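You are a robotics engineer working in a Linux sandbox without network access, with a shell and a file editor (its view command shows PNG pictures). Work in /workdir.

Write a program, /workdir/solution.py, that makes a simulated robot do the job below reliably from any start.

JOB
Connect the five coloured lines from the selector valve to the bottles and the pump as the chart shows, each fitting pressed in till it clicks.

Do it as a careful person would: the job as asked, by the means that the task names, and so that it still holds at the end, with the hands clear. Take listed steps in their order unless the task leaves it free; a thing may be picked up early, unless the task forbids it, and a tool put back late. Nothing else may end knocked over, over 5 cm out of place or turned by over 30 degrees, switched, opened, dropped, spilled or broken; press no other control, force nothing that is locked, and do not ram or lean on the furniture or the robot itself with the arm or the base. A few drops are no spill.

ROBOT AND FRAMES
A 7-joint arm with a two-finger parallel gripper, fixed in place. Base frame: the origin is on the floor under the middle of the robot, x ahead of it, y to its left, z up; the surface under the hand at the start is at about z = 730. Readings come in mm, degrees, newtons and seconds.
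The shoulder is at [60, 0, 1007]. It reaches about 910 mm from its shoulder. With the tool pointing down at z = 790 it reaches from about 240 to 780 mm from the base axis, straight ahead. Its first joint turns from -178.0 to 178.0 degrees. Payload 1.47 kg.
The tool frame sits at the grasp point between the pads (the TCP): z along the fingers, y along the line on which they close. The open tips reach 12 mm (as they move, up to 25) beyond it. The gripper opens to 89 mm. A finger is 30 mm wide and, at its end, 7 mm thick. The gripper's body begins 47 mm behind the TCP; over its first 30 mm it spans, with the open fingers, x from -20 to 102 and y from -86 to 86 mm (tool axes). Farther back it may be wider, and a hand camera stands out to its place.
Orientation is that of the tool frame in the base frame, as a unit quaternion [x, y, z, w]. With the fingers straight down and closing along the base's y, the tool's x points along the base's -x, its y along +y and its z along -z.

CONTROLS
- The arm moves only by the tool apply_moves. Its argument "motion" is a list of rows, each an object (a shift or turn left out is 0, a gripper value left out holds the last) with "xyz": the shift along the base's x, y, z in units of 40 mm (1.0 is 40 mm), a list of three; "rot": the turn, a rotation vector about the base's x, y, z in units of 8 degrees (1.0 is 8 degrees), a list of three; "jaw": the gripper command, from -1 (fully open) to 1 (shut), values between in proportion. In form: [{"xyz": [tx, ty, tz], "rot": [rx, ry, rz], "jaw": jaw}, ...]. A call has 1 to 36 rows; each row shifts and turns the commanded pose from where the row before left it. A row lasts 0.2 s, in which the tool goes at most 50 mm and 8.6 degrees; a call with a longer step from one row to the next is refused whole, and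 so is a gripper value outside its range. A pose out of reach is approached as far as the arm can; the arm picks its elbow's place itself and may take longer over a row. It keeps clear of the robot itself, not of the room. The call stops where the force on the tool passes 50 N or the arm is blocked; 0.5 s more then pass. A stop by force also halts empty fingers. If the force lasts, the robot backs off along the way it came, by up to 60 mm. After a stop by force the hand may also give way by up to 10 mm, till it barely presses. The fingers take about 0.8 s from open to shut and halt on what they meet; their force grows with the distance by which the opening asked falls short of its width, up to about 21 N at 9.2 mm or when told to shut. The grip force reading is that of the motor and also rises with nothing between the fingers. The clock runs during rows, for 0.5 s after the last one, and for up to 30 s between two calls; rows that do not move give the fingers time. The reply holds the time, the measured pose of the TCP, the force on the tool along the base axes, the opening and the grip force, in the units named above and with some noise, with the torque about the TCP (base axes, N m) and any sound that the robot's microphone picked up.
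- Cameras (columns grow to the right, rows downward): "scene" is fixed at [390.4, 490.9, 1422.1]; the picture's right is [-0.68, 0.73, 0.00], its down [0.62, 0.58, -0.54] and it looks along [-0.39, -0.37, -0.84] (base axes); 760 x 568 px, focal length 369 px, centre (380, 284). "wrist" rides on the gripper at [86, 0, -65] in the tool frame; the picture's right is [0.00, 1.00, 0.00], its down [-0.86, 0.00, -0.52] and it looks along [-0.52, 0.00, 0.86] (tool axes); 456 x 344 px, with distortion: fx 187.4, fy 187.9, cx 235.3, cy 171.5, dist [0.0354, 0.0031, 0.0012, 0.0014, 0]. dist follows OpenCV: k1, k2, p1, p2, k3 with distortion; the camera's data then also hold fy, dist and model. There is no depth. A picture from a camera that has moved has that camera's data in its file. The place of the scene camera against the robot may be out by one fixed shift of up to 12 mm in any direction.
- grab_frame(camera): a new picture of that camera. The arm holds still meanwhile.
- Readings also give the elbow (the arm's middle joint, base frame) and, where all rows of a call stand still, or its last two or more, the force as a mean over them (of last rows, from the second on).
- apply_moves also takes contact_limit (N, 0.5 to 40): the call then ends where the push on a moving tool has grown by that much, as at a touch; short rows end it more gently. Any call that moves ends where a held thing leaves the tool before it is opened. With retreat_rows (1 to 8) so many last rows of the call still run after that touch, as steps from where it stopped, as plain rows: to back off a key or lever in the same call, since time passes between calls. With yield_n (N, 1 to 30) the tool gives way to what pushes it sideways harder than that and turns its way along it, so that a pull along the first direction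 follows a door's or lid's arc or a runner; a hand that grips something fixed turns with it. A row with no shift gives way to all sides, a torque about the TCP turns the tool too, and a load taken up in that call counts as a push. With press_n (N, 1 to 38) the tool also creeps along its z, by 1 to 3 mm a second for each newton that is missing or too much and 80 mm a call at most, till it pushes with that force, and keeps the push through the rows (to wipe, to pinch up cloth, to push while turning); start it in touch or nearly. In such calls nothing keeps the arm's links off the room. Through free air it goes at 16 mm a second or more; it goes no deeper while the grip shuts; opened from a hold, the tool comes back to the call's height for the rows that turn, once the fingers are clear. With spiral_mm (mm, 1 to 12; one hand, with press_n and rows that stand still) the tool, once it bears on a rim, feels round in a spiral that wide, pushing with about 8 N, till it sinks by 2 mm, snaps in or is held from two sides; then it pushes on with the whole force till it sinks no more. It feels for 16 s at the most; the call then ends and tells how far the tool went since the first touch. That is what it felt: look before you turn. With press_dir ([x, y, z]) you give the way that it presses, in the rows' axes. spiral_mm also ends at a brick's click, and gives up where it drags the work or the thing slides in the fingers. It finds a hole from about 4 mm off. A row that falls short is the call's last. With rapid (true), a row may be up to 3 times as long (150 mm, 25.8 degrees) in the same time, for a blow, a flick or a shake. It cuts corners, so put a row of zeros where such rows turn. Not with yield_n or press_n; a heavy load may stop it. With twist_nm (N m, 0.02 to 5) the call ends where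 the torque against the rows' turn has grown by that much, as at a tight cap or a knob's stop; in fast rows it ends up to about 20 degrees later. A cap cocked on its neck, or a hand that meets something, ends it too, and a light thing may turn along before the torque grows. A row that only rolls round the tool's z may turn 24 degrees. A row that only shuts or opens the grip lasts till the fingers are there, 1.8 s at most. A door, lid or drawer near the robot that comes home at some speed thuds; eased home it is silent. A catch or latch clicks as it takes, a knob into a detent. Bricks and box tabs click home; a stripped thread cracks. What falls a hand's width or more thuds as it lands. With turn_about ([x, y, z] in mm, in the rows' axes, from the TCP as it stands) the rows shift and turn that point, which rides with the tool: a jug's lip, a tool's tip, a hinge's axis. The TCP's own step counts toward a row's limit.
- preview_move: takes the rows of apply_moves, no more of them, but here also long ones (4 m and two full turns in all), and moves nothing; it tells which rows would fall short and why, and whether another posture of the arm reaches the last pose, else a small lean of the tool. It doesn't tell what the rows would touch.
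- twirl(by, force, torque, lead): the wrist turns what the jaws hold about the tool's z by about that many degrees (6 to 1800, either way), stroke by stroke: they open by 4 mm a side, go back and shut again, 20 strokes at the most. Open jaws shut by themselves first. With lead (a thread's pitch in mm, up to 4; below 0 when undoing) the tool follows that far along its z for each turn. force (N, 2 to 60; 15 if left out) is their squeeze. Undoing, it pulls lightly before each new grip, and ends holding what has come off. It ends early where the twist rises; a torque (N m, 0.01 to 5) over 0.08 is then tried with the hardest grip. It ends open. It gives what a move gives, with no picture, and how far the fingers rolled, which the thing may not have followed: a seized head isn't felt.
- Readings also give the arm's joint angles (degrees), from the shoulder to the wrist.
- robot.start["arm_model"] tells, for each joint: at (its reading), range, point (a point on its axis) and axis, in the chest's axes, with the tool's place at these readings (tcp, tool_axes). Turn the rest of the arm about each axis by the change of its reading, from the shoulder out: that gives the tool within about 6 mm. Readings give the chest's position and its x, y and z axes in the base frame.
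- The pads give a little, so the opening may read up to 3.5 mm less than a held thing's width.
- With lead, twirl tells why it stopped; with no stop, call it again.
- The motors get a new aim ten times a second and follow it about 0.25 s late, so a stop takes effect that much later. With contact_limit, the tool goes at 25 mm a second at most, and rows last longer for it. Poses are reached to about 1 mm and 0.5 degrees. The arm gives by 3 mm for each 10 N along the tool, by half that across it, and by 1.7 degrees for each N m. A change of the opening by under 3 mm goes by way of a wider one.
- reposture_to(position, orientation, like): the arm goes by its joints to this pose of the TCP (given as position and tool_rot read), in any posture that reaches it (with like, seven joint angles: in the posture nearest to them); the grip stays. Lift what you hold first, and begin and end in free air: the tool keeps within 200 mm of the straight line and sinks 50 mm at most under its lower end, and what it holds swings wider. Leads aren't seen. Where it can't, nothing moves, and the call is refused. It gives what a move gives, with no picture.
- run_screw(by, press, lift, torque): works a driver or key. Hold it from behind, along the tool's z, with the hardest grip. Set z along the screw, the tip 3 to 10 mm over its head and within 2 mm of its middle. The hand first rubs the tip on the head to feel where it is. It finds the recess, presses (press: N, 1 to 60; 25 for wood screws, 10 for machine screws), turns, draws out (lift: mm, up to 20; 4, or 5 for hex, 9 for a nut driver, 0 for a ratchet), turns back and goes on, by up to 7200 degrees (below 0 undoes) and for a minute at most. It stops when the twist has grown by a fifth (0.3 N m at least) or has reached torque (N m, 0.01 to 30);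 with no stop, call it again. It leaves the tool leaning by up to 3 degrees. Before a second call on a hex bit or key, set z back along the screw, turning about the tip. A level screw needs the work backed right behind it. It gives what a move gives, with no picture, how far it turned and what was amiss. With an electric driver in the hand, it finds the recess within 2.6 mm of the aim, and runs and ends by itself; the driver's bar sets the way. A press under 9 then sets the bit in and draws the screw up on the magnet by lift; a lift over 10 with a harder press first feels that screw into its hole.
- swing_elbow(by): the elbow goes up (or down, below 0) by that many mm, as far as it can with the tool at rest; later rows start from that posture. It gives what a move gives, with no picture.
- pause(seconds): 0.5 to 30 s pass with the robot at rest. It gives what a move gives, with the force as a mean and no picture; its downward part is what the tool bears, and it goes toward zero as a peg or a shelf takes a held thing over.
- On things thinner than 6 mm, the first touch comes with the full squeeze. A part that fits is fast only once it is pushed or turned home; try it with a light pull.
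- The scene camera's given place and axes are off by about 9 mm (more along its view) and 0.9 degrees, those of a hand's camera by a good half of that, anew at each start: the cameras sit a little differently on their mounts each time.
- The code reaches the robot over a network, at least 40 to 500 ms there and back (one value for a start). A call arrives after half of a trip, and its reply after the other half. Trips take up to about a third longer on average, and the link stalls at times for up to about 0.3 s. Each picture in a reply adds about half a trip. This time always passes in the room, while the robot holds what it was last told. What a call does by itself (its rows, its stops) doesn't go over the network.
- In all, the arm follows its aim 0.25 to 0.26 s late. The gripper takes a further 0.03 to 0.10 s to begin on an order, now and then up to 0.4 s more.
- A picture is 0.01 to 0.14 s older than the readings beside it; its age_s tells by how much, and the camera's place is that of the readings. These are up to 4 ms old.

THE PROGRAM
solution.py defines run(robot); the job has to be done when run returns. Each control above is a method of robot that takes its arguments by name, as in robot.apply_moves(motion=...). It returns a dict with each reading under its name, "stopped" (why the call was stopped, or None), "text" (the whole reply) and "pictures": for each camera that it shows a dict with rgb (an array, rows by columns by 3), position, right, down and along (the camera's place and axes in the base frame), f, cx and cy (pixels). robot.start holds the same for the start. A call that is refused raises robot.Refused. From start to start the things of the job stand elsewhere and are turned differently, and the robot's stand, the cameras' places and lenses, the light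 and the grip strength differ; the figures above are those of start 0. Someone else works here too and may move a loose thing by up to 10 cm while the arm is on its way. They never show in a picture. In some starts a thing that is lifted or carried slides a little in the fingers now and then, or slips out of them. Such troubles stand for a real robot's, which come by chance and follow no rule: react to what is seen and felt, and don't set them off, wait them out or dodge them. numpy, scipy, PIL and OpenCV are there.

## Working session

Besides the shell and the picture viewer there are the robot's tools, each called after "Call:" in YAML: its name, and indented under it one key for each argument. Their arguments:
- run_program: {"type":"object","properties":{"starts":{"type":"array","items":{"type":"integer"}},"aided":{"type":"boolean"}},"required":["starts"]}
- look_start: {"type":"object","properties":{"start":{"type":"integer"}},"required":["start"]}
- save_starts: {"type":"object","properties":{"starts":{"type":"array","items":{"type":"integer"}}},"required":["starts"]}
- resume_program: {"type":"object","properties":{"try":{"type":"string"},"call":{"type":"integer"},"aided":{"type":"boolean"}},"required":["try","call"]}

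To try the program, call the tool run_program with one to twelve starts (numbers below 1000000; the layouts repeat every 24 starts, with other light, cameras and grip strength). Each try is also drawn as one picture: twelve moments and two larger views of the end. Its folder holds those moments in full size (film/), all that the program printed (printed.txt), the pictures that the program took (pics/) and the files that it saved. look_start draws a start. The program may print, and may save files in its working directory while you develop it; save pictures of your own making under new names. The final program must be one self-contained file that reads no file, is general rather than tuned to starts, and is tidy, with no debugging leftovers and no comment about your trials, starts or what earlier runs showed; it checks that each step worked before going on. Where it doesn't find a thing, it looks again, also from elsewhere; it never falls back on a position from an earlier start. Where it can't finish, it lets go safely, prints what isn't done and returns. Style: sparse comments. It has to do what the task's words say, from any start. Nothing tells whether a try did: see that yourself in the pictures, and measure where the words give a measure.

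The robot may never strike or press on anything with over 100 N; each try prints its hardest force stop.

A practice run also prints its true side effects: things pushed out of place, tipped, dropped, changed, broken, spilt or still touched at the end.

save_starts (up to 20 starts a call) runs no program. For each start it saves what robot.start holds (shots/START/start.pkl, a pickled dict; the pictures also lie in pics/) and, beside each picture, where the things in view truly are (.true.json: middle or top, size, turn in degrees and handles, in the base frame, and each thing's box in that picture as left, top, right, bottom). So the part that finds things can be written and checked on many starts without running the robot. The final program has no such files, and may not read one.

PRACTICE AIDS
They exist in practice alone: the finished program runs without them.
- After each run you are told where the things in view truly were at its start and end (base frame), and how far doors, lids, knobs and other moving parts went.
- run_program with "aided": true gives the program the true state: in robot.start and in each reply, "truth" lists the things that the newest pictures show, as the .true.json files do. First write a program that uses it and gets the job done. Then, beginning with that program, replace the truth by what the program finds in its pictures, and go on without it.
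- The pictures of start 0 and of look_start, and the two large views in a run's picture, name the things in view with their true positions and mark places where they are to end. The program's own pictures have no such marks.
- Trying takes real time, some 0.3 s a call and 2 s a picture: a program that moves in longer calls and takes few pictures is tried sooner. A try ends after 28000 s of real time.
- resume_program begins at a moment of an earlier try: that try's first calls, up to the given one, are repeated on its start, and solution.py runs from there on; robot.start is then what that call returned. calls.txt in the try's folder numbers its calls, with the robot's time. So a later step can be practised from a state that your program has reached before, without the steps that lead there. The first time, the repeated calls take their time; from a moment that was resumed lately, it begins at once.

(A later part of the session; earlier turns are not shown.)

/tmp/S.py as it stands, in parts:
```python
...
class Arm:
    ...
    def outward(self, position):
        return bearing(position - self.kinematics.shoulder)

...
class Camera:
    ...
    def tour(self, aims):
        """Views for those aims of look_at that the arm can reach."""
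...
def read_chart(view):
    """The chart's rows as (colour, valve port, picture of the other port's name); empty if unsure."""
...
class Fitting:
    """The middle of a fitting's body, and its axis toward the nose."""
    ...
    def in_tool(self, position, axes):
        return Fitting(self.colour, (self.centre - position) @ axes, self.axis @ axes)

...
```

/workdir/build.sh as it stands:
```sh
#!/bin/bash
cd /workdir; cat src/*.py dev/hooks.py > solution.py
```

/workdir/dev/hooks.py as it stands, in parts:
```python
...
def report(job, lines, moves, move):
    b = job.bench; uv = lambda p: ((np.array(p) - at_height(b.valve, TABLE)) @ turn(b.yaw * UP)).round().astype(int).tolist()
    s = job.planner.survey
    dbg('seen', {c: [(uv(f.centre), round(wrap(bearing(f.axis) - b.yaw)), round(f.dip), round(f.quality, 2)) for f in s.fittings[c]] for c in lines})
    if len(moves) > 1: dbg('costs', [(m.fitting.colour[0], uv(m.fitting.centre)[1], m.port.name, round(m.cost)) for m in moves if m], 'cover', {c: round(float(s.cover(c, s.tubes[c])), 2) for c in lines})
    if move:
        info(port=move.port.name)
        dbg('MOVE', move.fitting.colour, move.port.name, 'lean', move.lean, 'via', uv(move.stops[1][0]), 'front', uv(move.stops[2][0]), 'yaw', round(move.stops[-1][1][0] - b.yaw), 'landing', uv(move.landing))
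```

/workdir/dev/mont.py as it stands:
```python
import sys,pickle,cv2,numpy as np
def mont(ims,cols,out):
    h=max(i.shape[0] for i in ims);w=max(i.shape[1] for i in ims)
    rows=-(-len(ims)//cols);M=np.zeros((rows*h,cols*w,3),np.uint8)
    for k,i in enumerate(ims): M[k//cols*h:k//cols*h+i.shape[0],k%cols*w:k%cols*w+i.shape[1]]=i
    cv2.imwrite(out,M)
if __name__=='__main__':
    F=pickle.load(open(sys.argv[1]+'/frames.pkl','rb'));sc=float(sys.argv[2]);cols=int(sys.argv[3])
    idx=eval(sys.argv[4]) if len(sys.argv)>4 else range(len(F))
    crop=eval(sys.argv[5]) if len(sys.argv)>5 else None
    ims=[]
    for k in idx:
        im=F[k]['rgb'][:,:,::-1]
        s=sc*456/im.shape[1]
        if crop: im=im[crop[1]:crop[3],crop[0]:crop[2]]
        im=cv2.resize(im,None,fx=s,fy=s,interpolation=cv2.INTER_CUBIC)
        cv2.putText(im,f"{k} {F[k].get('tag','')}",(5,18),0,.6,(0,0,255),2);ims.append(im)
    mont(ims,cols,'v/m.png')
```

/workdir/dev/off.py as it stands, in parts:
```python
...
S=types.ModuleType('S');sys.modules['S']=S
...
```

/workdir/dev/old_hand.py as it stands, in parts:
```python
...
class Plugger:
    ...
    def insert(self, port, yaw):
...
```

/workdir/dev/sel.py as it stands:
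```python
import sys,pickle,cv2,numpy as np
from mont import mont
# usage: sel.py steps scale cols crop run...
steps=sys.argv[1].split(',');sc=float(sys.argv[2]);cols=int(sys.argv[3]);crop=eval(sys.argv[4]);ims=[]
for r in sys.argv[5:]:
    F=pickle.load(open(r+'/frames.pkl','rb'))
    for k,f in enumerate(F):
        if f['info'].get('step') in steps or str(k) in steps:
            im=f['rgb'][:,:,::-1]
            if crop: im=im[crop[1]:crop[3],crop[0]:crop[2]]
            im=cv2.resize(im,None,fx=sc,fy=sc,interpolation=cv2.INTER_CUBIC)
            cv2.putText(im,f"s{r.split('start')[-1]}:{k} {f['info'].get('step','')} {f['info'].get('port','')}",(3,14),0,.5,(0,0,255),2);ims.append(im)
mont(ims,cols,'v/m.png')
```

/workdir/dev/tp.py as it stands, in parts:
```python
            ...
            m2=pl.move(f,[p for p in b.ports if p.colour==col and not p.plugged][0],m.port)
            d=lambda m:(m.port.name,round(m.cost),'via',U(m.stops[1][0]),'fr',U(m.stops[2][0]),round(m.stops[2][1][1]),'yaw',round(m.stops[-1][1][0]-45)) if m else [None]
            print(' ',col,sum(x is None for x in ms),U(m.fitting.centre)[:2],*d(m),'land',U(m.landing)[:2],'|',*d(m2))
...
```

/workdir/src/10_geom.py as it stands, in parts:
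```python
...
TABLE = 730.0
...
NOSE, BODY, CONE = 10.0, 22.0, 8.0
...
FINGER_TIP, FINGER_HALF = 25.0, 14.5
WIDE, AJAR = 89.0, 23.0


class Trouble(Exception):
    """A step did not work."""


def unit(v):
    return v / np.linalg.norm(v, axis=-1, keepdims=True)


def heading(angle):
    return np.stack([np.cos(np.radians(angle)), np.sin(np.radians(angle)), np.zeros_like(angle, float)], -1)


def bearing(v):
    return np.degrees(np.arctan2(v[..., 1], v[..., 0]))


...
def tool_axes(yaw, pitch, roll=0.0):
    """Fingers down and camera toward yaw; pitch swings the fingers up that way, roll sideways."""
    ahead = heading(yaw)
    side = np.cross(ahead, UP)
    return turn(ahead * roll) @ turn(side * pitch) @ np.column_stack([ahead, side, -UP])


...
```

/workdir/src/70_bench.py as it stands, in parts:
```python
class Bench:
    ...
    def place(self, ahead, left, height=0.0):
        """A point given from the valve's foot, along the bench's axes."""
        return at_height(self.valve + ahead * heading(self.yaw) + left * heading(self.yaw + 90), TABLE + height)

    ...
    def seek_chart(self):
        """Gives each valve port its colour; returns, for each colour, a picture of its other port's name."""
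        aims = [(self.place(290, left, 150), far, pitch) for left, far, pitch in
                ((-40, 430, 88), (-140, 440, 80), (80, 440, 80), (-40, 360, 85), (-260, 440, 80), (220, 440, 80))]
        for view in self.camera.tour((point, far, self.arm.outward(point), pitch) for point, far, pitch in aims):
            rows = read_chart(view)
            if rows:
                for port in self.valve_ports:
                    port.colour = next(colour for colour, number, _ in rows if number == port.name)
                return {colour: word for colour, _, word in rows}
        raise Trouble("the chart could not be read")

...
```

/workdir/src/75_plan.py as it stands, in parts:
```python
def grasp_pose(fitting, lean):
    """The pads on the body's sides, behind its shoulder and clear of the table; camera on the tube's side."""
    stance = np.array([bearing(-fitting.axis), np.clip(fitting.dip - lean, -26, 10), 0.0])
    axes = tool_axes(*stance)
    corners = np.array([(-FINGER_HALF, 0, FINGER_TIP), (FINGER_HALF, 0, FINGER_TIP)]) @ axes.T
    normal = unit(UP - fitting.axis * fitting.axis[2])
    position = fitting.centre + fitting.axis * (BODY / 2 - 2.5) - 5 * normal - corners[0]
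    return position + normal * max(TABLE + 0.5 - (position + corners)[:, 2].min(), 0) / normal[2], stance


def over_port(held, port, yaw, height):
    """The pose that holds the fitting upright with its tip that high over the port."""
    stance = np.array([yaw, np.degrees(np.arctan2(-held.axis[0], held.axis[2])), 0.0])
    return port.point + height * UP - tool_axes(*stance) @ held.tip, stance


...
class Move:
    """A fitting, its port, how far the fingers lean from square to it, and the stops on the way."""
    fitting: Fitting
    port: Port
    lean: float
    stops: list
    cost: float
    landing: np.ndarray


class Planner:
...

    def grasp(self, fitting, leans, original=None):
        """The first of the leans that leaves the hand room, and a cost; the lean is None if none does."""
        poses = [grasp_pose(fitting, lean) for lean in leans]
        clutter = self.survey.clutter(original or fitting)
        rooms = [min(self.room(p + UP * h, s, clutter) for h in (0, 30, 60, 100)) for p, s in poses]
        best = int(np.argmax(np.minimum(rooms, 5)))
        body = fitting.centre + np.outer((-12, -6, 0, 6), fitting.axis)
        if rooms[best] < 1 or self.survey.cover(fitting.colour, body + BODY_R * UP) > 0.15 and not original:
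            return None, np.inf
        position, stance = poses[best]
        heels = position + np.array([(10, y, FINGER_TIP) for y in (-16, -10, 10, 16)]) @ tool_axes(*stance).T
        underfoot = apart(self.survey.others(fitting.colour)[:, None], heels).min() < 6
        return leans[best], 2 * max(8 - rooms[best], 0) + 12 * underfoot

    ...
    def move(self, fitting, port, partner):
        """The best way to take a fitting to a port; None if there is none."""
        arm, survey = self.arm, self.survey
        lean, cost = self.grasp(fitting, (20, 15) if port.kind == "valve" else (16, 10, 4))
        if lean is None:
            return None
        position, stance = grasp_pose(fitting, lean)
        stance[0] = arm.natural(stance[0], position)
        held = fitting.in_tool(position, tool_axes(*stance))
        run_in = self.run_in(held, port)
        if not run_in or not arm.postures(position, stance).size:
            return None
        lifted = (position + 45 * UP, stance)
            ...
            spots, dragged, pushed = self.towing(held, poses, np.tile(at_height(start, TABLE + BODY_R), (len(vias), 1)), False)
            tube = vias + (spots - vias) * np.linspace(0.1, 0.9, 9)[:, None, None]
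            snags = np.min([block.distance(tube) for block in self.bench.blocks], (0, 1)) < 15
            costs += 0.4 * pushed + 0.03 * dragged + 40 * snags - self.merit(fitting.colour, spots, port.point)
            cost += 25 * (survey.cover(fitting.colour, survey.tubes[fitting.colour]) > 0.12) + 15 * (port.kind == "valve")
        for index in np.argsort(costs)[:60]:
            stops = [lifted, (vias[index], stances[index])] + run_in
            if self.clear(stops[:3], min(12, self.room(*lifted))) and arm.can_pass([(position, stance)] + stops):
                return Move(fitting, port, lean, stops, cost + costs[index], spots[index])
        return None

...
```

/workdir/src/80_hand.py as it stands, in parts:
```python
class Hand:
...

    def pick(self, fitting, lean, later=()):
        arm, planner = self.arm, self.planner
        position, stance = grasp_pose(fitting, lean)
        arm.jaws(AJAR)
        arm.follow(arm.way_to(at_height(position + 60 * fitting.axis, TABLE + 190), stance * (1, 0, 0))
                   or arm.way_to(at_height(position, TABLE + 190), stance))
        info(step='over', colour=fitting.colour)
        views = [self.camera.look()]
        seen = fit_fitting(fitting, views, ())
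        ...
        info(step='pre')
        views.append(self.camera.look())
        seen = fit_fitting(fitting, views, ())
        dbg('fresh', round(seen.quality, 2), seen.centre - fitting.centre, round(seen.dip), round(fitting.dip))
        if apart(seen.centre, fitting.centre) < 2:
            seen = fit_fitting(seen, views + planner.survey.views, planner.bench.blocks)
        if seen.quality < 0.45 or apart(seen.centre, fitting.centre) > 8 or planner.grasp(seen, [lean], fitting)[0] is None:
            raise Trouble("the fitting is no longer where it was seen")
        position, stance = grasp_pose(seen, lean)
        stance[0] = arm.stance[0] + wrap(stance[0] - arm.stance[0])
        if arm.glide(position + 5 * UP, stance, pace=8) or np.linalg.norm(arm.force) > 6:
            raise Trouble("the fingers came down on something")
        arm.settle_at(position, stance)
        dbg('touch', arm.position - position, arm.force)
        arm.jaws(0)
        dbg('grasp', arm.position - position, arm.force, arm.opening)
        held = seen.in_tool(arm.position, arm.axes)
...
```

```bash
cd /workdir && python3 - <<'E'
p='src/75_plan.py'; s=open(p).read()
a=s.index('def grasp_pose('); b=s.index('def over_port(')
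s=s[:a]+'''def grasp_pose(fitting, grip):
    """The pads on the body's sides, behind its shoulder and clear of the table; camera on the tube's side."""
    lean, roll = grip
    stance = np.array([bearing(-fitting.axis), np.clip(fitting.dip - lean, -26, 10), roll])
    axes = tool_axes(*stance)
    normal = unit(np.cross(fitting.axis, axes[:, 1]))
    position = fitting.centre + fitting.axis * (BODY / 2 - 2.5) - 5 * normal - axes @ (-FINGER_HALF, 0, FINGER_TIP)
    lowest = position[2] - np.abs(axes[2]) @ (FINGER_HALF, AJAR / 2 + 7, FINGER_TIP)
    return position + normal * max(TABLE + 0.5 - lowest, 0) / normal[2], stance


'''+s[b:]
s=s.replace('''how far the fingers lean from square to it, and''','''how the fingers take it, and''').replace("    lean: float\n","    grip: tuple\n")
s=s.replace('''    def grasp(self, fitting, leans, original=None):
        """The first of the leans that leaves the hand room, and a cost; the lean is None if none does."""
        poses = [grasp_pose(fitting, lean) for lean in leans]''','''    def grasp(self, fitting, grips, original=None):
        """The first of the grips that leaves the hand room, and a cost; the grip is None if none does."""
        poses = [grasp_pose(fitting, grip) for grip in grips]''')
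s=s.replace("return leans[best], ","return grips[best], ")
s=s.replace('''lean, cost = self.grasp(fitting, (20, 15) if port.kind == "valve" else (16, 10, 4))
        if lean is None:''','''grip, cost = self.grasp(fitting, LOW_GRIPS if port.kind == "valve" else HIGH_GRIPS)
        if grip is None:''').replace("grasp_pose(fitting, lean)","grasp_pose(fitting, grip)").replace("Move(fitting, port, lean,","Move(fitting, port, grip,")
open(p,'w').write(s)
p='src/80_hand.py'; s=open(p).read()
s=s.replace("fitting, lean, later","fitting, grip, later").replace("grasp_pose(fitting, lean)","grasp_pose(fitting, grip)").replace("[lean]","[grip]").replace("grasp_pose(seen, lean)","grasp_pose(seen, grip)").replace("move.lean","move.grip")
open(p,'w').write(s)
p='src/10_geom.py'; s=open(p).read()
s=s.replace('''WIDE, AJAR = 89.0, 23.0
''','''WIDE, AJAR = 89.0, 23.0

# Grips: how far the fingers lean from square to a fitting, and roll about it.
# At a low port only a good lean keeps the hand off the table.
LOW_GRIPS = [(20, 0), (15, 0), (15, 3), (15, -3)]
HIGH_GRIPS = [(16, 0), (10, 0), (4, 0), (10, 6), (10, -6), (4, 6), (4, -6), (6, 10), (6, -10)]
''')
open(p,'w').write(s)
p='dev/hooks.py'; s=open(p).read(); s=s.replace("'lean', move.lean","'grip', move.grip"); open(p,'w').write(s)
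p='dev/tp.py'; s=open(p).read(); s=s.replace("round(m.stops[2][1][1])","m.grip,'AB'[int(abs(m.stops[2][1][0]-m.stops[-1][1][0])<.01)],round(m.stops[3][1][1])"); open(p,'w').write(s)
E
python3 - <<'E'
import sys; sys.path.insert(0,'/workdir/dev')
from off import *
f=S.Fitting('red',np.array([0,0,736.5]),S.heading(30))
for g in S.HIGH_GRIPS+S.LOW_GRIPS:
    p,st=S.grasp_pose(f,g); h=f.in_tool(p,S.tool_axes(*st)); print(g,p,h.centre,h.axis)
E
python3 dev/tp.py "(3,7,19)"
```

```text
(16, 0) [-10.68  -6.16 758.53] [-5.78  0.   24.57] [-0.96  0.    0.28]
(10, 0) [ -8.76  -5.06 757.64] [-6.3   0.   22.57] [-0.98  0.    0.17]
(4, 0) [ -6.68  -3.85 756.45] [-6.3  -0.   20.44] [-1.   -0.    0.07]
(10, 6) [ -9.97  -2.97 759.42] [-5.96  0.   24.46] [-0.98 -0.    0.17]
(10, -6) [ -7.56  -7.15 759.42] [-5.96 -0.   24.46] [-0.98  0.    0.17]
(4, 6) [ -7.82  -1.88 758.24] [-6.16 -0.   22.35] [-1.    0.    0.07]
(4, -6) [ -5.53  -5.83 758.24] [-6.16  0.   22.35] [-1.    0.    0.07]
(6, 10) [ -9.44  -0.73 759.69] [-6.03 -0.   24.31] [-0.99 -0.    0.1 ]
(6, -10) [ -5.35  -7.81 759.69] [-6.03  0.   24.31] [-0.99 -0.    0.1 ]
(20, 0) [-11.84  -6.84 758.95] [-5.17 -0.   25.78] [-0.94  0.    0.34]
(15, 0) [-10.37  -5.99 758.4 ] [-5.9   0.   24.25] [-0.97  0.    0.26]
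(15, 3) [-10.97  -4.95 759.33] [-5.65 -0.   25.18] [-0.97 -0.    0.26]
(15, -3) [ -9.77  -7.02 759.33] [-5.65  0.   25.18] [-0.97 -0.    0.26]
start 3 [-598, -247, 277]
  yellow 1 [-218, -193] WASTE -52 via [-215, -175, 80] fr [-164, -173, 165] (16, 0) B 74 yaw -56 land [-167, 42] | 4 6 via [-110, 0, 80] fr [-97, -9, 117] (20, 0) A 70 yaw -14
  red 1 [-238, 186] DMF -51 via [-180, 105, 80] fr [-109, 120, 165] (16, 0) A 74 yaw 0 land [-212, -110] | 2 8 via [-145, 0, 80] fr [-100, 50, 117] (20, 0) A 70 yaw -7
  white 1 [-91, 128] 3 -12 via [-320, 105, 80] fr [-74, 14, 117] (20, 0) A 70 yaw -7 land [-198, -213] | PUMP 8 via [-180, -140, 80] fr [-141, -59, 155] (16, 0) B 74 yaw -28
  blue 3 [-129, 213] WATER -24 via [-320, 0, 350] fr [-109, 205, 165] (16, 0) B 74 yaw 0 land [-208, -28] | 1 7 via [-180, 0, 80] fr [-140, 50, 117] (20, 0) A 70 yaw -14
  green 3 [-89, -176] BUFFER -12 via [-285, 70, 405] fr [-78, -115, 161] (4, 0) B 86 yaw -49 land [-204, 46] | 5 6 via [-145, 35, 80] fr [-136, 18, 117] (20, 0) A 70 yaw -21
  t 27.6
start 7 [-597, -297, 277]
  white 0 [-213, -198] PUMP -54 via [-215, -210, 80] fr [-147, -72, 155] (16, 0) B 74 yaw -21 land [-209, 149] | 3 8 via [-145, 70, 80] fr [-74, 0, 117] (20, 0) A 70 yaw 0
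  red 0 [-252, 161] DMF -51 via [-180, 140, 80] fr [-109, 120, 165] (16, 0) A 74 yaw 0 land [-214, -108] | 2 8 via [-145, -35, 80] fr [-101, 36, 117] (20, 0) A 70 yaw 0
  yellow 0 [-165, -187] WASTE -49 via [-250, -245, 80] fr [-175, -181, 165] (16, 0) B 74 yaw -49 land [-164, 43] | 4 6 via [-110, 0, 80] fr [-97, -9, 117] (20, 0) A 70 yaw -14
  blue 3 [-129, 213] WATER -25 via [-285, 35, 350] fr [-109, 205, 165] (16, 0) B 74 yaw 0 land [-205, -20] | 1 6 via [-180, 0, 80] fr [-142, 36, 117] (20, 0) A 70 yaw -7
  green 3 [-71, 207] BUFFER 0 via [-285, 70, 405] fr [-91, -122, 162] (6, 10) B 84 yaw -42 land [-208, 47] | 5 6 via [-145, 0, 80] fr [-140, 5, 117] (20, 0) A 70 yaw -14
  t 27.5
start 19 [-548, -147, 277]
  red 4 [-238, 147] DMF -18 via [-145, 140, 80] fr [-108, 134, 165] (16, 0) A 74 yaw -7 land [-204, -117] | 2 8 via [-145, -35, 80] fr [-100, 50, 117] (20, 0) A 70 yaw -7
  yellow 4 [-173, 213] 4 -18 via [-110, 35, 80] fr [-81, 29, 117] (20, 0) B 70 yaw -35 land [-214, -212] | WASTE 13 via [-180, -175, 80] fr [-140, -160, 163] (10, 6) B 80 yaw -70
  white 0 [-217, -162] PUMP -54 via [-180, -140, 80] fr [-116, -27, 155] (16, 0) B 74 yaw -49 land [-193, 170] | 3 8 via [-110, 70, 80] fr [-67, 40, 117] (20, 0) A 70 yaw -21
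  blue 1 [-119, 144] WATER -37 via [-320, 280, 80] fr [-109, 205, 165] (16, 0) A 74 yaw 0 land [-198, -21] | 1 7 via [-145, 35, 80] fr [-123, 87, 117] (20, 0) B 70 yaw -35
  green 1 [-102, -190] BUFFER -16 via [-285, 70, 405] fr [-79, -114, 163] (10, 0) B 80 yaw -49 land [-205, 45] | 5 6 via [-145, 35, 80] fr [-114, 53, 117] (20, 0) B 70 yaw -42
  t 26.3
```

```bash
cd /workdir && ./build.sh && python3 -m pyflakes solution.py 2>/dev/null | head; python3 -c "import ast;ast.parse(open('solution.py').read())"
```

```text
(no output)
```

Call:
run_program:
  starts: [0,3,7,19]
  aided: true

```text
start 0: the program ran to its end; ended at 101 s after 73 calls; force stops 0; side effects: none; picture: runs/015_start0/film.png
truly, at the start (base frame, mm): red line middle [60.0, 425.0, 732.0]; red fitting middle [-88.0, 559.0, 736.0], turned 48.0 degrees; red fitting middle [208.0, 290.0, 736.0], turned 48.0 degrees; white line middle [133.0, 443.0, 732.0]; white fitting middle [-15.0, 577.0, 736.0], turned 48.0 degrees; white fitting middle [282.0, 309.0, 736.0], turned 48.0 degrees; yellow line middle [102.0, 498.0, 732.0]; yellow fitting middle [-40.0, 639.0, 736.0], turned 45.0 degrees; yellow fitting middle [243.0, 356.0, 736.0], turned 45.0 degrees; blue line middle [136.0, 515.0, 732.0]; blue fitting middle [-5.0, 657.0, 736.0], turned 45.0 degrees; blue fitting middle [278.0, 374.0, 736.0], turned 45.0 degrees; green line middle [151.0, 562.0, 732.0]; green fitting middle [7.0, 701.0, 736.0], turned 46.0 degrees; green fitting middle [294.0, 422.0, 736.0], turned 46.0 degrees
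truly, at the end (base frame, mm): red line middle [60.0, 425.0, 732.0]; red fitting middle [208.0, 290.0, 736.0], turned 48.0 degrees; white line middle [133.0, 443.0, 732.0]; white fitting middle [282.0, 309.0, 736.0], turned 48.0 degrees; yellow line middle [102.0, 498.0, 732.0]; yellow fitting middle [243.0, 356.0, 736.0], turned 45.0 degrees; blue line middle [136.0, 515.0, 732.0]; blue fitting middle [278.0, 374.0, 736.0], turned 45.0 degrees; green line middle [151.0, 562.0, 732.0]; green fitting middle [294.0, 422.0, 736.0], turned 46.0 degrees; line chart middle [472.0, 772.0, 863.0], turned -34.0 degrees; stopcock middle [98.0, 944.0, 753.0], turned -45.0 degrees; cartridge stopper middle [125.0, 971.0, 748.0], turned -45.0 degrees
Stopped: the chart could not be read
Not connected: the red, yellow, green, blue, white line(s).

start 3: the program ran to its end; ended at 95 s after 74 calls; force stops 0; side effects: none; picture: runs/015_start3/film.png
truly, at the start (base frame, mm): red line middle [138.0, 409.0, 732.0]; red fitting middle [8.0, 560.0, 736.0], turned 41.0 degrees; red fitting middle [269.0, 258.0, 736.0], turned 41.0 degrees; white line middle [262.0, 456.0, 733.0]; white fitting middle [153.0, 624.0, 736.0], turned 37.0 degrees; white fitting middle [364.0, 284.0, 736.0], turned 32.0 degrees; yellow line middle [161.0, 459.0, 732.0]; yellow fitting middle [32.0, 612.0, 736.0], turned 40.0 degrees; yellow fitting middle [290.0, 307.0, 736.0], turned 40.0 degrees; blue line middle [206.0, 516.0, 732.0]; blue fitting middle [66.0, 657.0, 736.0], turned 44.0 degrees; blue fitting middle [346.0, 377.0, 736.0], turned 36.0 degrees; green line middle [237.0, 559.0, 732.0]; green fitting middle [104.0, 709.0, 736.0], turned 42.0 degrees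; green fitting middle [369.0, 410.0, 736.0], turned 42.0 degrees
truly, at the end (base frame, mm): red line middle [138.0, 409.0, 732.0]; red fitting middle [269.0, 258.0, 736.0], turned 41.0 degrees; white line middle [262.0, 456.0, 733.0]; white fitting middle [153.0, 624.0, 736.0], turned 37.0 degrees; white fitting middle [364.0, 284.0, 736.0], turned 32.0 degrees; yellow line middle [161.0, 459.0, 732.0]; yellow fitting middle [290.0, 307.0, 736.0], turned 40.0 degrees; blue line middle [206.0, 516.0, 732.0]; blue fitting middle [346.0, 377.0, 736.0], turned 36.0 degrees; green line middle [237.0, 559.0, 732.0]; green fitting middle [369.0, 410.0, 736.0], turned 42.0 degrees; line chart middle [493.0, 687.0, 863.0], turned -61.0 degrees; stopcock middle [169.0, 944.0, 753.0], turned -45.0 degrees; cartridge stopper middle [196.0, 971.0, 748.0], turned -45.0 degrees; stopcock middle [144.0, 970.0, 753.0], turned -45.0 degrees
Stopped: the chart could not be read
Not connected: the red, yellow, green, blue, white line(s).

start 7: the program ran to its end; ended at 80 s after 75 calls; force stops 0; side effects: none; picture: runs/015_start7/film.png
truly, at the start (base frame, mm): red line middle [115.0, 421.0, 732.0]; red fitting middle [-20.0, 568.0, 736.0], turned 43.0 degrees; red fitting middle [251.0, 274.0, 736.0], turned 43.0 degrees; white line middle [120.0, 483.0, 732.0]; white fitting middle [-21.0, 625.0, 736.0], turned 45.0 degrees; white fitting middle [262.0, 342.0, 736.0], turned 45.0 degrees; yellow line middle [146.0, 525.0, 732.0]; yellow fitting middle [3.0, 666.0, 736.0], turned 45.0 degrees; yellow fitting middle [288.0, 384.0, 736.0], turned 45.0 degrees; blue line middle [172.0, 551.0, 732.0]; blue fitting middle [30.0, 692.0,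 736.0], turned 45.0 degrees; blue fitting middle [313.0, 409.0, 736.0], turned 45.0 degrees; green line middle [214.0, 584.0, 732.0]; green fitting middle [76.0, 729.0, 736.0], turned 44.0 degrees; green fitting middle [353.0, 440.0, 736.0], turned 44.0 degrees
truly, at the end (base frame, mm): red line middle [115.0, 421.0, 732.0]; red fitting middle [-20.0, 568.0, 736.0], turned 43.0 degrees; white line middle [120.0, 483.0, 732.0]; white fitting middle [-21.0, 625.0, 736.0], turned 45.0 degrees; white fitting middle [262.0, 342.0, 736.0], turned 45.0 degrees; yellow line middle [146.0, 525.0, 732.0]; yellow fitting middle [3.0, 666.0, 736.0], turned 45.0 degrees; yellow fitting middle [288.0, 384.0, 736.0], turned 45.0 degrees; blue line middle [172.0, 551.0, 732.0]; blue fitting middle [30.0, 692.0, 736.0], turned 45.0 degrees; blue fitting middle [313.0, 409.0, 736.0], turned 45.0 degrees; green line middle [214.0, 584.0, 732.0]; green fitting middle [76.0, 729.0, 736.0], turned 44.0 degrees; green fitting middle [353.0, 440.0, 736.0], turned 44.0 degrees; line chart middle [550.0, 717.0, 863.0], turned -31.0 degrees; stopcock middle [134.0, 980.0, 753.0], turned -45.0 degrees
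Stopped: the chart could not be read
Not connected: the red, yellow, green, blue, white line(s).

start 19: the program ran to its end; ended at 105 s after 74 calls; force stops 0; side effects: none; picture: runs/015_start19/film.png
truly, at the start (base frame, mm): red line middle [206.0, 280.0, 732.0]; red fitting middle [71.0, 427.0, 736.0], turned 43.0 degrees; red fitting middle [341.0, 132.0, 736.0], turned 42.0 degrees; white line middle [162.0, 366.0, 732.0]; white fitting middle [20.0, 507.0, 736.0], turned 45.0 degrees; white fitting middle [304.0, 224.0, 736.0], turned 45.0 degrees; yellow line middle [210.0, 378.0, 732.0]; yellow fitting middle [70.0, 520.0, 736.0], turned 46.0 degrees; yellow fitting middle [331.0, 221.0, 736.0], turned 30.0 degrees; blue line middle [278.0, 351.0, 732.0]; blue fitting middle [157.0, 509.0, 736.0], turned 37.0 degrees; blue fitting middle [398.0, 190.0, 736.0], turned 33.0 degrees; green line middle [276.0, 438.0, 732.0]; green fitting middle [146.0, 590.0, 736.0], turned 40.0 degrees; green fitting middle [405.0, 285.0, 736.0], turned 40.0 degrees
truly, at the end (base frame, mm): red line middle [206.0, 280.0, 732.0]; red fitting middle [341.0, 132.0, 736.0], turned 42.0 degrees; white line middle [162.0, 366.0, 732.0]; white fitting middle [304.0, 224.0, 736.0], turned 45.0 degrees; yellow line middle [210.0, 378.0, 732.0]; yellow fitting middle [331.0, 221.0, 736.0], turned 30.0 degrees; blue line middle [278.0, 351.0, 732.0]; blue fitting middle [398.0, 190.0, 736.0], turned 33.0 degrees; green line middle [276.0, 438.0, 732.0]; green fitting middle [405.0, 285.0, 736.0], turned 40.0 degrees; line chart middle [552.0, 541.0, 863.0], turned -58.0 degrees; stopcock middle [205.0, 838.0, 753.0], turned -45.0 degrees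; cartridge stopper middle [231.0, 865.0, 748.0], turned -45.0 degrees; stopcock middle [179.0, 864.0, 753.0], turned -45.0 degrees; manifold cover middle [81.0, 795.0, 739.0], turned -45.0 degrees; cartridge stopper middle [206.0, 890.0, 748.0], turned -45.0 degrees
Stopped: the chart could not be read
Not connected: the red, yellow, green, blue, white line(s).
```

```bash
cd /workdir && cut -c1-200 runs/015_start0/dbg.txt; cat src/50_read.py | sed -n 30,92p; python3 dev/sel.py 7,8,9 1 3 None runs/015_start0 runs/015_start3
```

```text
[7 9s v1] valve? [array([244.02, 603.  , 790.  ])]
[13 16s v2] digits [0.7  0.84]
[20 26s v3] calib 10 0.008 [-2.11  3.3   2.93 -0.3  -0.19 -0.01] [237.68 597.89 786.62] 38.03
[26 35s v4] calib 15 0.013 [-2.13  4.13  2.52 -0.15 -0.25 -0.02] [237.38 597.75 787.77] 37.87
[33 45s v5] calib 20 0.045 [-2.88  4.09  0.03 -0.3  -0.19 -0.58] [236.81 597.35 790.24] 37.92
[45 63s v6] calib 25 0.057 [-2.76  4.09 -1.22 -0.3  -0.22 -0.35] [236.76 597.36 790.14] 38.14
[50 69s v7] chart 0.68 []
[53 73s v8] chart 0.68 []
[57 78s v9] chart 0.68 []
[61 83s v10] chart 0.68 []
[66 89s v11] chart 0.68 []
[72 98s v12] chart 0.68 []
[73 101s v12] real time 50 cpu 4
    """The chart's coloured bars from the top down, each as its colour and the rays to its two ends."""
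    options = []
    for colour in PAINT:
        count, blobs = cv2.connectedComponents((view.tint(colour) > 0.4).astype(np.uint8))
        options.append([])
        for blob in range(1, count):
            pixels = np.argwhere(blobs == blob)[:, ::-1]
            width, height = np.ptp(pixels, axis=0)
            if width > 30 and height < 0.7 * width and 0.04 < len(pixels) / width ** 2 < 0.2:
                share = (pixels[:, 0] - pixels[:, 0].min()) / width
                options[-1].append((colour, view.rays([pixels[share < 0.12].mean(0), pixels[share > 0.88].mean(0)])))

    def crookedness(bars):
        ends = np.array([rays for _, rays in bars])
        return np.linalg.svd((ends - ends.mean(0)).transpose(1, 0, 2), compute_uv=False)[:, 1].sum()

    return sorted(min(itertools.product(*options), key=crookedness, default=[]), key=lambda bar: bar[1][0, 1])


def inked_part(ink):
    """The writing cut out of a patch; None if it runs over the patch's edge."""
    x, y, w, h = cv2.boundingRect((ink > (ink.max() + np.median(ink)) / 2).astype(np.uint8))
    whole = x > 0 and x + w < ink.shape[1] and w > 2 * h > 0
    return ink[y:y + h, x:x + w] - np.median(ink) if whole else None


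def read_chart(view):
    """The chart's rows as (colour, valve port, picture of the other port's name); empty if unsure."""
    bars = chart_bars(view)
    origin, axes = view.pose()
    ink = (255 - view.rgb[..., 1] * view.unblocked()).astype(np.float32)
    digits = [[lettering(d, round(w * (0.8 if d == "1" else 1)), h) for w, h in ((13, 20), (15, 23))] for d in "12345"]
    best = (0.68, [])
    for white in range(5 if bars else 0):
        corners = np.float32([(x, row) for row in range(5) if row != white for x in (0, 1)])
        mapping = cv2.findHomography(corners, np.vstack([rays for _, rays in bars]))[0]

        def patch(row, left, right):
            grid = np.stack(np.meshgrid(np.arange(left, right, 1 / 140), row + np.linspace(-0.55, 0.3, 49)), -1)
            rays = cv2.perspectiveTransform(grid, mapping)
            return sample(ink, view.project(origin + 100 * (rays @ axes[:, :2].T + axes[:, 2])), 255)

        numbers = [patch(row, -0.36, -0.12) for row in range(5)]
        table = np.array([[max(likeness(number, size) for size in digit) for digit in digits] for number in numbers])
        rows, order = linear_sum_assignment(table, maximize=True)
        colours = [colour for colour, _ in bars]
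        colours.insert(white, "white")
        words = [inked_part(patch(row, 1.12, 1.96)) for row in rows]
        if table[rows, order].min() > best[0] and all(word is not None for word in words):
            best = (table[rows, order].min(), [(c, str(k + 1), w) for c, k, w in zip(colours, order, words)])
    dbg('chart', best[0], [r[:2] for r in best[1]])
    return best[1]


def label_likeness(view, port, word):
    """How well the label beside a port matches a word's picture."""
    offset, width = LABEL[port.kind]
    plan = Plan(view, port.point + offset * heading(port.yaw), width / 2, width / 100, port.yaw)
    ink = -plan.rgb[31:70, :, 1]
    return max(likeness(ink, cv2.GaussianBlur(np.pad(cv2.resize(word, size, interpolation=cv2.INTER_AREA), 2), (0, 0), 1))
               for size in itertools.product(range(60, 97, 3), range(14, 29, 2)))
```

View /workdir/v/m.png

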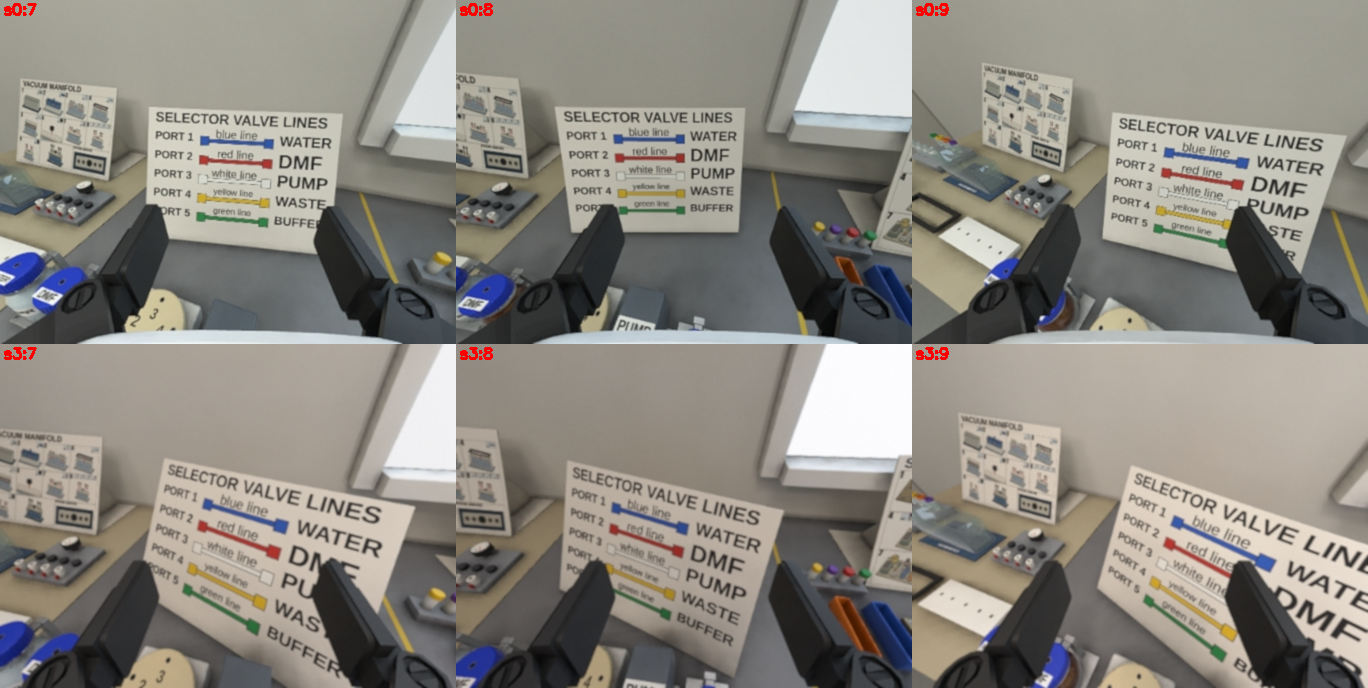

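```bash
cd /workdir && python3 - <<'E'
p='src/70_bench.py'; s=open(p).read()
a=s.index("        aims = [(self.place(290"); b=s.index("            rows = read_chart(view)")
s=s[:a]+'''        spots = ((210, -85), (270, -85), (150, -85), (220, -170), (220, 0), (330, -85), (220, -280), (220, 130))
        points = [self.place(*spot, 70) for spot in spots]
        for view in self.camera.tour((point, 380, self.arm.outward(point), 86) for point in points):
'''+s[b:]
open(p,'w').write(s)
E
./build.sh
```

```text
(no output)
```

Call:
run_program:
  starts: [0,3]
  aided: true

```text
start 0: the program ran to its end; ended at 1574 s after 957 calls; force stops 0; side effects: none; picture: runs/016_start0/film.png
truly, at the start (base frame, mm): red line middle [60.0, 425.0, 732.0]; red fitting middle [-88.0, 559.0, 736.0], turned 48.0 degrees; red fitting middle [208.0, 290.0, 736.0], turned 48.0 degrees; white line middle [133.0, 443.0, 732.0]; white fitting middle [-15.0, 577.0, 736.0], turned 48.0 degrees; white fitting middle [282.0, 309.0, 736.0], turned 48.0 degrees; yellow line middle [102.0, 498.0, 732.0]; yellow fitting middle [-40.0, 639.0, 736.0], turned 45.0 degrees; yellow fitting middle [243.0, 356.0, 736.0], turned 45.0 degrees; blue line middle [136.0, 515.0, 732.0]; blue fitting middle [-5.0, 657.0, 736.0], turned 45.0 degrees; blue fitting middle [278.0, 374.0, 736.0], turned 45.0 degrees; green line middle [151.0, 562.0, 732.0]; green fitting middle [7.0, 701.0, 736.0], turned 46.0 degrees; green fitting middle [294.0, 422.0, 736.0], turned 46.0 degrees
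truly, at the end (base frame, mm): red line middle [231.0, 650.0, 849.0]; red fitting middle [155.0, 685.0, 850.0], turned 69.0 degrees; red fitting middle [220.0, 631.0, 800.0], turned -114.0 degrees; white line middle [293.0, 564.0, 839.0]; white fitting middle [287.0, 489.0, 841.0], turned 39.0 degrees; white fitting middle [264.0, 625.0, 800.0], turned -30.0 degrees; yellow line middle [328.0, 457.0, 858.0]; yellow fitting middle [271.0, 580.0, 800.0], turned 11.0 degrees; yellow fitting middle [353.0, 339.0, 850.0], turned -177.0 degrees; blue line middle [117.0, 691.0, 828.0]; blue fitting middle [95.0, 746.0, 851.0], turned 81.0 degrees; blue fitting middle [199.0, 592.0, 800.0], turned 98.0 degrees; green line middle [299.0, 490.0, 833.0]; green fitting middle [373.0, 454.0, 850.0], turned 52.0 degrees; green fitting middle [231.0, 560.0, 800.0], turned 98.0 degrees; manifold cover middle [-25.0, 902.0, 739.0], turned -45.0 degrees
All five lines are connected.

start 3: the program ran to its end; ended at 1516 s after 984 calls; force stops 0; side effects: none; picture: runs/016_start3/film.png
truly, at the start (base frame, mm): red line middle [138.0, 409.0, 732.0]; red fitting middle [8.0, 560.0, 736.0], turned 41.0 degrees; red fitting middle [269.0, 258.0, 736.0], turned 41.0 degrees; white line middle [262.0, 456.0, 733.0]; white fitting middle [153.0, 624.0, 736.0], turned 37.0 degrees; white fitting middle [364.0, 284.0, 736.0], turned 32.0 degrees; yellow line middle [161.0, 459.0, 732.0]; yellow fitting middle [32.0, 612.0, 736.0], turned 40.0 degrees; yellow fitting middle [290.0, 307.0, 736.0], turned 40.0 degrees; blue line middle [206.0, 516.0, 732.0]; blue fitting middle [66.0, 657.0, 736.0], turned 44.0 degrees; blue fitting middle [346.0,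 377.0, 736.0], turned 36.0 degrees; green line middle [237.0, 559.0, 732.0]; green fitting middle [104.0, 709.0, 736.0], turned 42.0 degrees; green fitting middle [369.0, 410.0, 736.0], turned 42.0 degrees
truly, at the end (base frame, mm): red line middle [322.0, 652.0, 885.0]; red fitting middle [226.0, 685.0, 850.0], turned 67.0 degrees; red fitting middle [290.0, 631.0, 800.0], turned -165.0 degrees; white line middle [337.0, 577.0, 823.0]; white fitting middle [357.0, 489.0, 840.0], turned 39.0 degrees; white fitting middle [335.0, 625.0, 800.0], turned 157.0 degrees; yellow line middle [381.0, 455.0, 825.0]; yellow fitting middle [342.0, 580.0, 800.0], turned 52.0 degrees; yellow fitting middle [424.0, 339.0, 850.0], turned -160.0 degrees; blue line middle [214.0, 692.0, 827.0]; blue fitting middle [166.0, 746.0, 850.0], turned 68.0 degrees; blue fitting middle [270.0, 592.0, 800.0], turned -36.0 degrees; green line middle [386.0, 509.0, 860.0]; green fitting middle [302.0, 560.0, 800.0], turned 46.0 degrees; green fitting middle [444.0, 453.0, 850.0], turned -126.0 degrees; line chart middle [493.0, 687.0, 863.0], turned -61.0 degrees
Stopped: the arm cannot get to where it sees the bench
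All five lines are connected.
```

```bash
cd /workdir; grep -v -E "touch|pull|home|heard|calib" runs/016_start3/dbg.txt | cut -c1-230
```

```text
[8 10s v1] valve? [array([309.36, 602.66, 790.  ])]
[14 17s v2] digits [0.69 0.85]
[51 65s v7] chart 0.68 []
[54 69s v8] chart 0.68 []
[58 73s v9] chart 0.68 []
[61 76s v10] chart 0.8168246150016785 [('blue', '1'), ('red', '2'), ('white', '3'), ('yellow', '4'), ('green', '5')]
[76 98s v12] label bottle yellow 0.85
[82 105s v13] label bottle green 0.82
[87 112s v14] label pump white 0.96
[94 122s v15] label bottle red 0.9
[99 129s v16] label bottle blue 0.85
[99 129s v16] [('yellow', [-101.1, -265.0, 50.5]), ('green', [-6.3, -198.1, 50.7]), ('white', [-42.0, -112.1, 39.8]), ('red', [3.6, 119.7, 51.0]), ('blue', [3.8, 204.7, 50.4])]
[113 146s v19] seen {'red': [([-239, 185, 6], 88, 3, 0.89), ([-267, -212, 8], -97, 9, 0.87)], 'yellow': [([-185, 204, 6], 87, 3, 0.88), ([-218, -192, 7], -96, 7, 0.87)], 'white': [([-182, -261, 10], -103, 13, 0.82), ([-91, 127, 7]
[113 146s v19] costs [('r', 185, '2', 4), ('r', 185, 'bottle', -31), ('r', -212, '2', 14), ('r', -212, 'bottle', 3), ('y', 204, '4', 3), ('y', 204, 'bottle', -18), ('y', -192, '4', 40), ('y', -192, 'bottle', -52), ('w', -261, 'pum
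[113 146s v19] MOVE yellow bottle grip (16, 0) via [-215, -175, 80] front [-173, -183, 166] yaw -49 landing [-168, 39, 6]
[126 176s v21] fresh 0.88 [0.15 0.01 0.26] 6 7
[131 186s v21] grasp [-0.02 -0.37  0.08] [-0.06 -0.07 -0.13] 12.4
[162 231s v23] press [0. 0.] -1.5/0.2 1.0/-0.1 2.5/2.4 4.0/3.9 5.1/5.7 5.9/8.3 8.7/9.2 10.6/8.8 [0.36 0.25] 12.2
[198 286s v26] seen {'yellow': [([-139, 6, 7], 111, 5, 0.84)]}
[198 286s v26] MOVE yellow 4 grip (20, 0) via [-110, 0, 80] front [-95, -10, 117] yaw -14 landing [-101, -265, 191]
[210 305s v28] fresh 0.87 [-0.48  0.27 -0.12] 7 5
[216 316s v28] grasp [1.07 2.13 2.1 ] [0.6  2.6  7.31] 12.7
[243 356s v30] press [0. 0.] -0.6/-0.2 1.1/1.1 2.8/3.0 4.0/4.2 4.7/6.5 5.6/8.4 6.0/9.9 9.2/8.2 [-0.39  0.  ] 12.7
[286 422s v33] seen {'red': [([-239, 185, 6], 89, 3, 0.89), ([-267, -213, 7], -97, 5, 0.87)], 'white': [([-183, -263, 9], -108, 17, 0.82), ([-91, 123, 7], 77, 5, 0.78)]}
[286 422s v33] costs [('r', 185, '2', -10), ('r', 185, 'bottle', -51), ('r', -213, '2', 12), ('r', -213, 'bottle', -14), ('w', -263, 'pump', 1), ('w', 123, '3', 1), ('w', 123, 'pump', 1)] cover {'red': 0.0, 'white': 0.0}
[286 422s v33] MOVE red bottle grip (16, 0) via [-145, 105, 80] front [-108, 120, 167] yaw 0 landing [-210, -111, 6]
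[299 449s v35] fresh 0.9 [-0.18 -0.47  0.45] 4 3
[305 460s v35] grasp [-1.8  -0.69 -0.11] [-0.05 -1.6   4.54] 12.2
[340 514s v37] press [0. 0.] -0.9/0.0 1.5/0.5 1.9/1.9 3.7/3.2 4.6/3.6 5.6/5.6 6.4/8.0 7.0/8.6 7.5/10.7 11.5/8.4 [0.28 1.43] 12.5
[382 578s v40] seen {'red': [([-187, -97, 7], -141, -1, 0.85)]}
[382 578s v40] MOVE red 2 grip (20, 0) via [-145, -35, 80] front [-100, 50, 117] yaw -7 landing [4, 120, 191]
[394 597s v42] fresh 0.86 [0.08 0.01 0.04] 4 -1
[397 603s v42] grasp [ 0.24 -0.32  0.28] [-0.13 -0.06 -0.04] 12.9
[425 646s v44] press [0. 0.] -1.0/-0.3 0.9/-0.3 2.4/1.0 3.5/3.2 4.8/4.0 5.7/6.4 6.2/7.9 7.1/10.2 10.8/7.8 [-0.51  0.02] 12.4
[470 714s v47] seen {'white': [([-183, -263, 9], -108, 13, 0.8), ([-91, 123, 7], 77, 1, 0.79)]}
[470 714s v47] costs [('w', -263, 'pump', 2), ('w', 123, '3', 9), ('w', 123, 'pump', 1)] cover {'white': 0.0}
[470 714s v47] MOVE white pump grip (16, 0) via [-250, 175, 405] front [-140, -60, 156] yaw -28 landing [-201, 165, 6]
[484 740s v49] fresh 0.8 [-0.11 -0.18 -0.28] 4 1
[490 750s v49] grasp [-1.39 -0.08 -0.08] [-0.71 -1.84  4.73] 13.0
[524 803s v51] press [0. 0.] -0.9/-0.2 0.7/1.4 1.9/2.7 3.4/4.9 4.4/7.7 5.2/9.8 7.6/7.9 8.9/7.7 [-0.1   0.46] 12.4
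[564 864s v54] seen {'white': [([-151, 138, 7], 124, 1, 0.76)]}
[564 864s v54] MOVE white 3 grip (20, 0) via [-110, 70, 80] front [-74, 0, 117] yaw 0 landing [-42, -112, 180]
[575 882s v56] fresh 0.71 [-0.32 -0.39  0.32] 6 1
[581 893s v56] grasp [-0.3  -0.59  0.32] [0.35 0.66 2.23] 12.7
[612 941s v58] press [0. 0.] -1.2/-0.3 0.9/-0.1 2.3/1.6 3.1/2.8 4.7/4.0 5.2/6.2 6.0/8.3 6.5/8.8 9.9/8.4 [-0.85  0.16] 12.3
[654 1005s v61] seen {'green': [([-89, -174, 8], -92, 7, 0.84), ([-66, 221, 6], 87, 2, 0.84)], 'blue': [([-130, 206, 7], 85, 5, 0.86), ([-128, -188, 8], -93, 5, 0.84)]}
[654 1005s v61] costs [('g', -174, '5', 71), ('g', -174, 'bottle', -15), ('b', 206, '1', 24), ('b', 206, 'bottle', -24), ('b', -188, '1', 29), ('b', -188, 'bottle', -14)] cover {'green': 0.0, 'blue': 0.0}
[654 1005s v61] MOVE blue bottle grip (16, 0) via [-285, 35, 350] front [-106, 205, 166] yaw 0 landing [-203, -23, 6]
[667 1031s v63] fresh 0.89 [-0.54 -0.2  -0.04] 5 5
[670 1037s v63] grasp [ 0.17 -0.12 -0.15] [ 0.17  0.06 -0.07] 12.3
[703 1087s v65] press [0. 0.] -0.7/-0.1 0.7/1.0 2.0/2.7 3.7/3.9 4.2/5.7 4.9/7.6 5.3/8.5 6.1/10.8 9.7/8.5 [0.39 0.51] 12.6
[743 1146s v68] seen {'blue': [([-205, 94, 7], -168, -2, 0.84)]}
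[743 1146s v68] MOVE blue 1 grip (20, 0) via [-145, 70, 80] front [-140, 50, 117] yaw -14 landing [4, 205, 191]
[755 1163s v70] fresh 0.85 [-0.49 -0.34  0.38] 5 -2
[760 1172s v70] grasp [ 0.37 -0.42  0.04] [-0.11  0.33 -0.04] 12.3
[787 1215s v72] press [0. 0.] -0.3/-0.1 1.2/1.3 2.5/3.0 3.8/4.5 4.5/7.0 5.2/8.0 5.7/9.5 9.0/7.9 [-0.68 -0.57] 12.3
[819 1268s v72] posture [ 85.   3.   5. 118.  -9.  40.  23.] [72.6, 2.6, 17.5, 118.4, -9.9, 40.3, 23.6]
[820 1269s v72] posture [ 89.   4.   4. 115. -16.  46.  44.] [75.1, 3.9, 18.5, 114.9, -17.2, 46.1, 44.9]
[831 1281s v75] seen {'green': [([-65, 222, 6], 87, 2, 0.85), ([-89, -174, 7], -93, 5, 0.83)]}
[831 1281s v75] costs [('g', -174, 'bottle', -11)] cover {'green': 0.0}
[831 1281s v75] MOVE green bottle grip (10, 0) via [-285, 70, 405] front [-112, -172, 164] yaw -14 landing [-209, 39, 6]
[844 1300s v77] fresh 0.85 [ 0.74 -0.2  -0.53] 4 5
[848 1308s v77] grasp [-0.23  0.46 -0.09] [-0.09 -0.01  0.35] 12.3
[866 1334s v78] posture [ 65.  37. -12. 153.   1. -89.   7.] [96.0, 48.4, -43.7, 153.3, 3.1, -89.1, 32.2]
[881 1359s v79] press [0. 0.] -1.3/-0.3 0.7/-0.4 2.1/1.1 3.5/2.9 5.0/4.4 5.4/5.9 6.4/8.0 7.2/9.0 10.2/8.1 [0.01 0.62] 12.9
[916 1411s v82] seen {'green': [([-124, 59, 7], 105, 2, 0.84)]}
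[916 1411s v82] MOVE green 5 grip (20, 0) via [-145, 35, 80] front [-135, 18, 117] yaw -21 landing [-6, -198, 191]
[928 1426s v84] fresh 0.86 [-0.75  0.33 -0.16] 5 2
[934 1437s v84] grasp [-0.03  1.03 -0.18] [0.18 0.12 0.35] 12.6
[963 1481s v86] press [0. 0.] -0.7/0.8 0.6/2.7 2.2/4.4 3.1/6.3 3.9/8.4 4.4/10.1 5.7/10.4 8.6/9.9 [-0.36  0.28] 12.6
[983 1514s v86] tour (array([ 42.64, 544.5 , 730.  ]), 360, np.float64(44.982516341777085), 20) the arm has no way there
[983 1514s v86] tour (array([155.74, 445.47, 730.  ]), 385, np.float64(44.982516341777085), 5) the arm has no way there
[983 1514s v86] tour (array([254.7, 332.3, 730. ]), 360, np.float64(44.982516341777085), 20) the arm has no way there
[984 1516s v86] real time 1518 cpu 75
```

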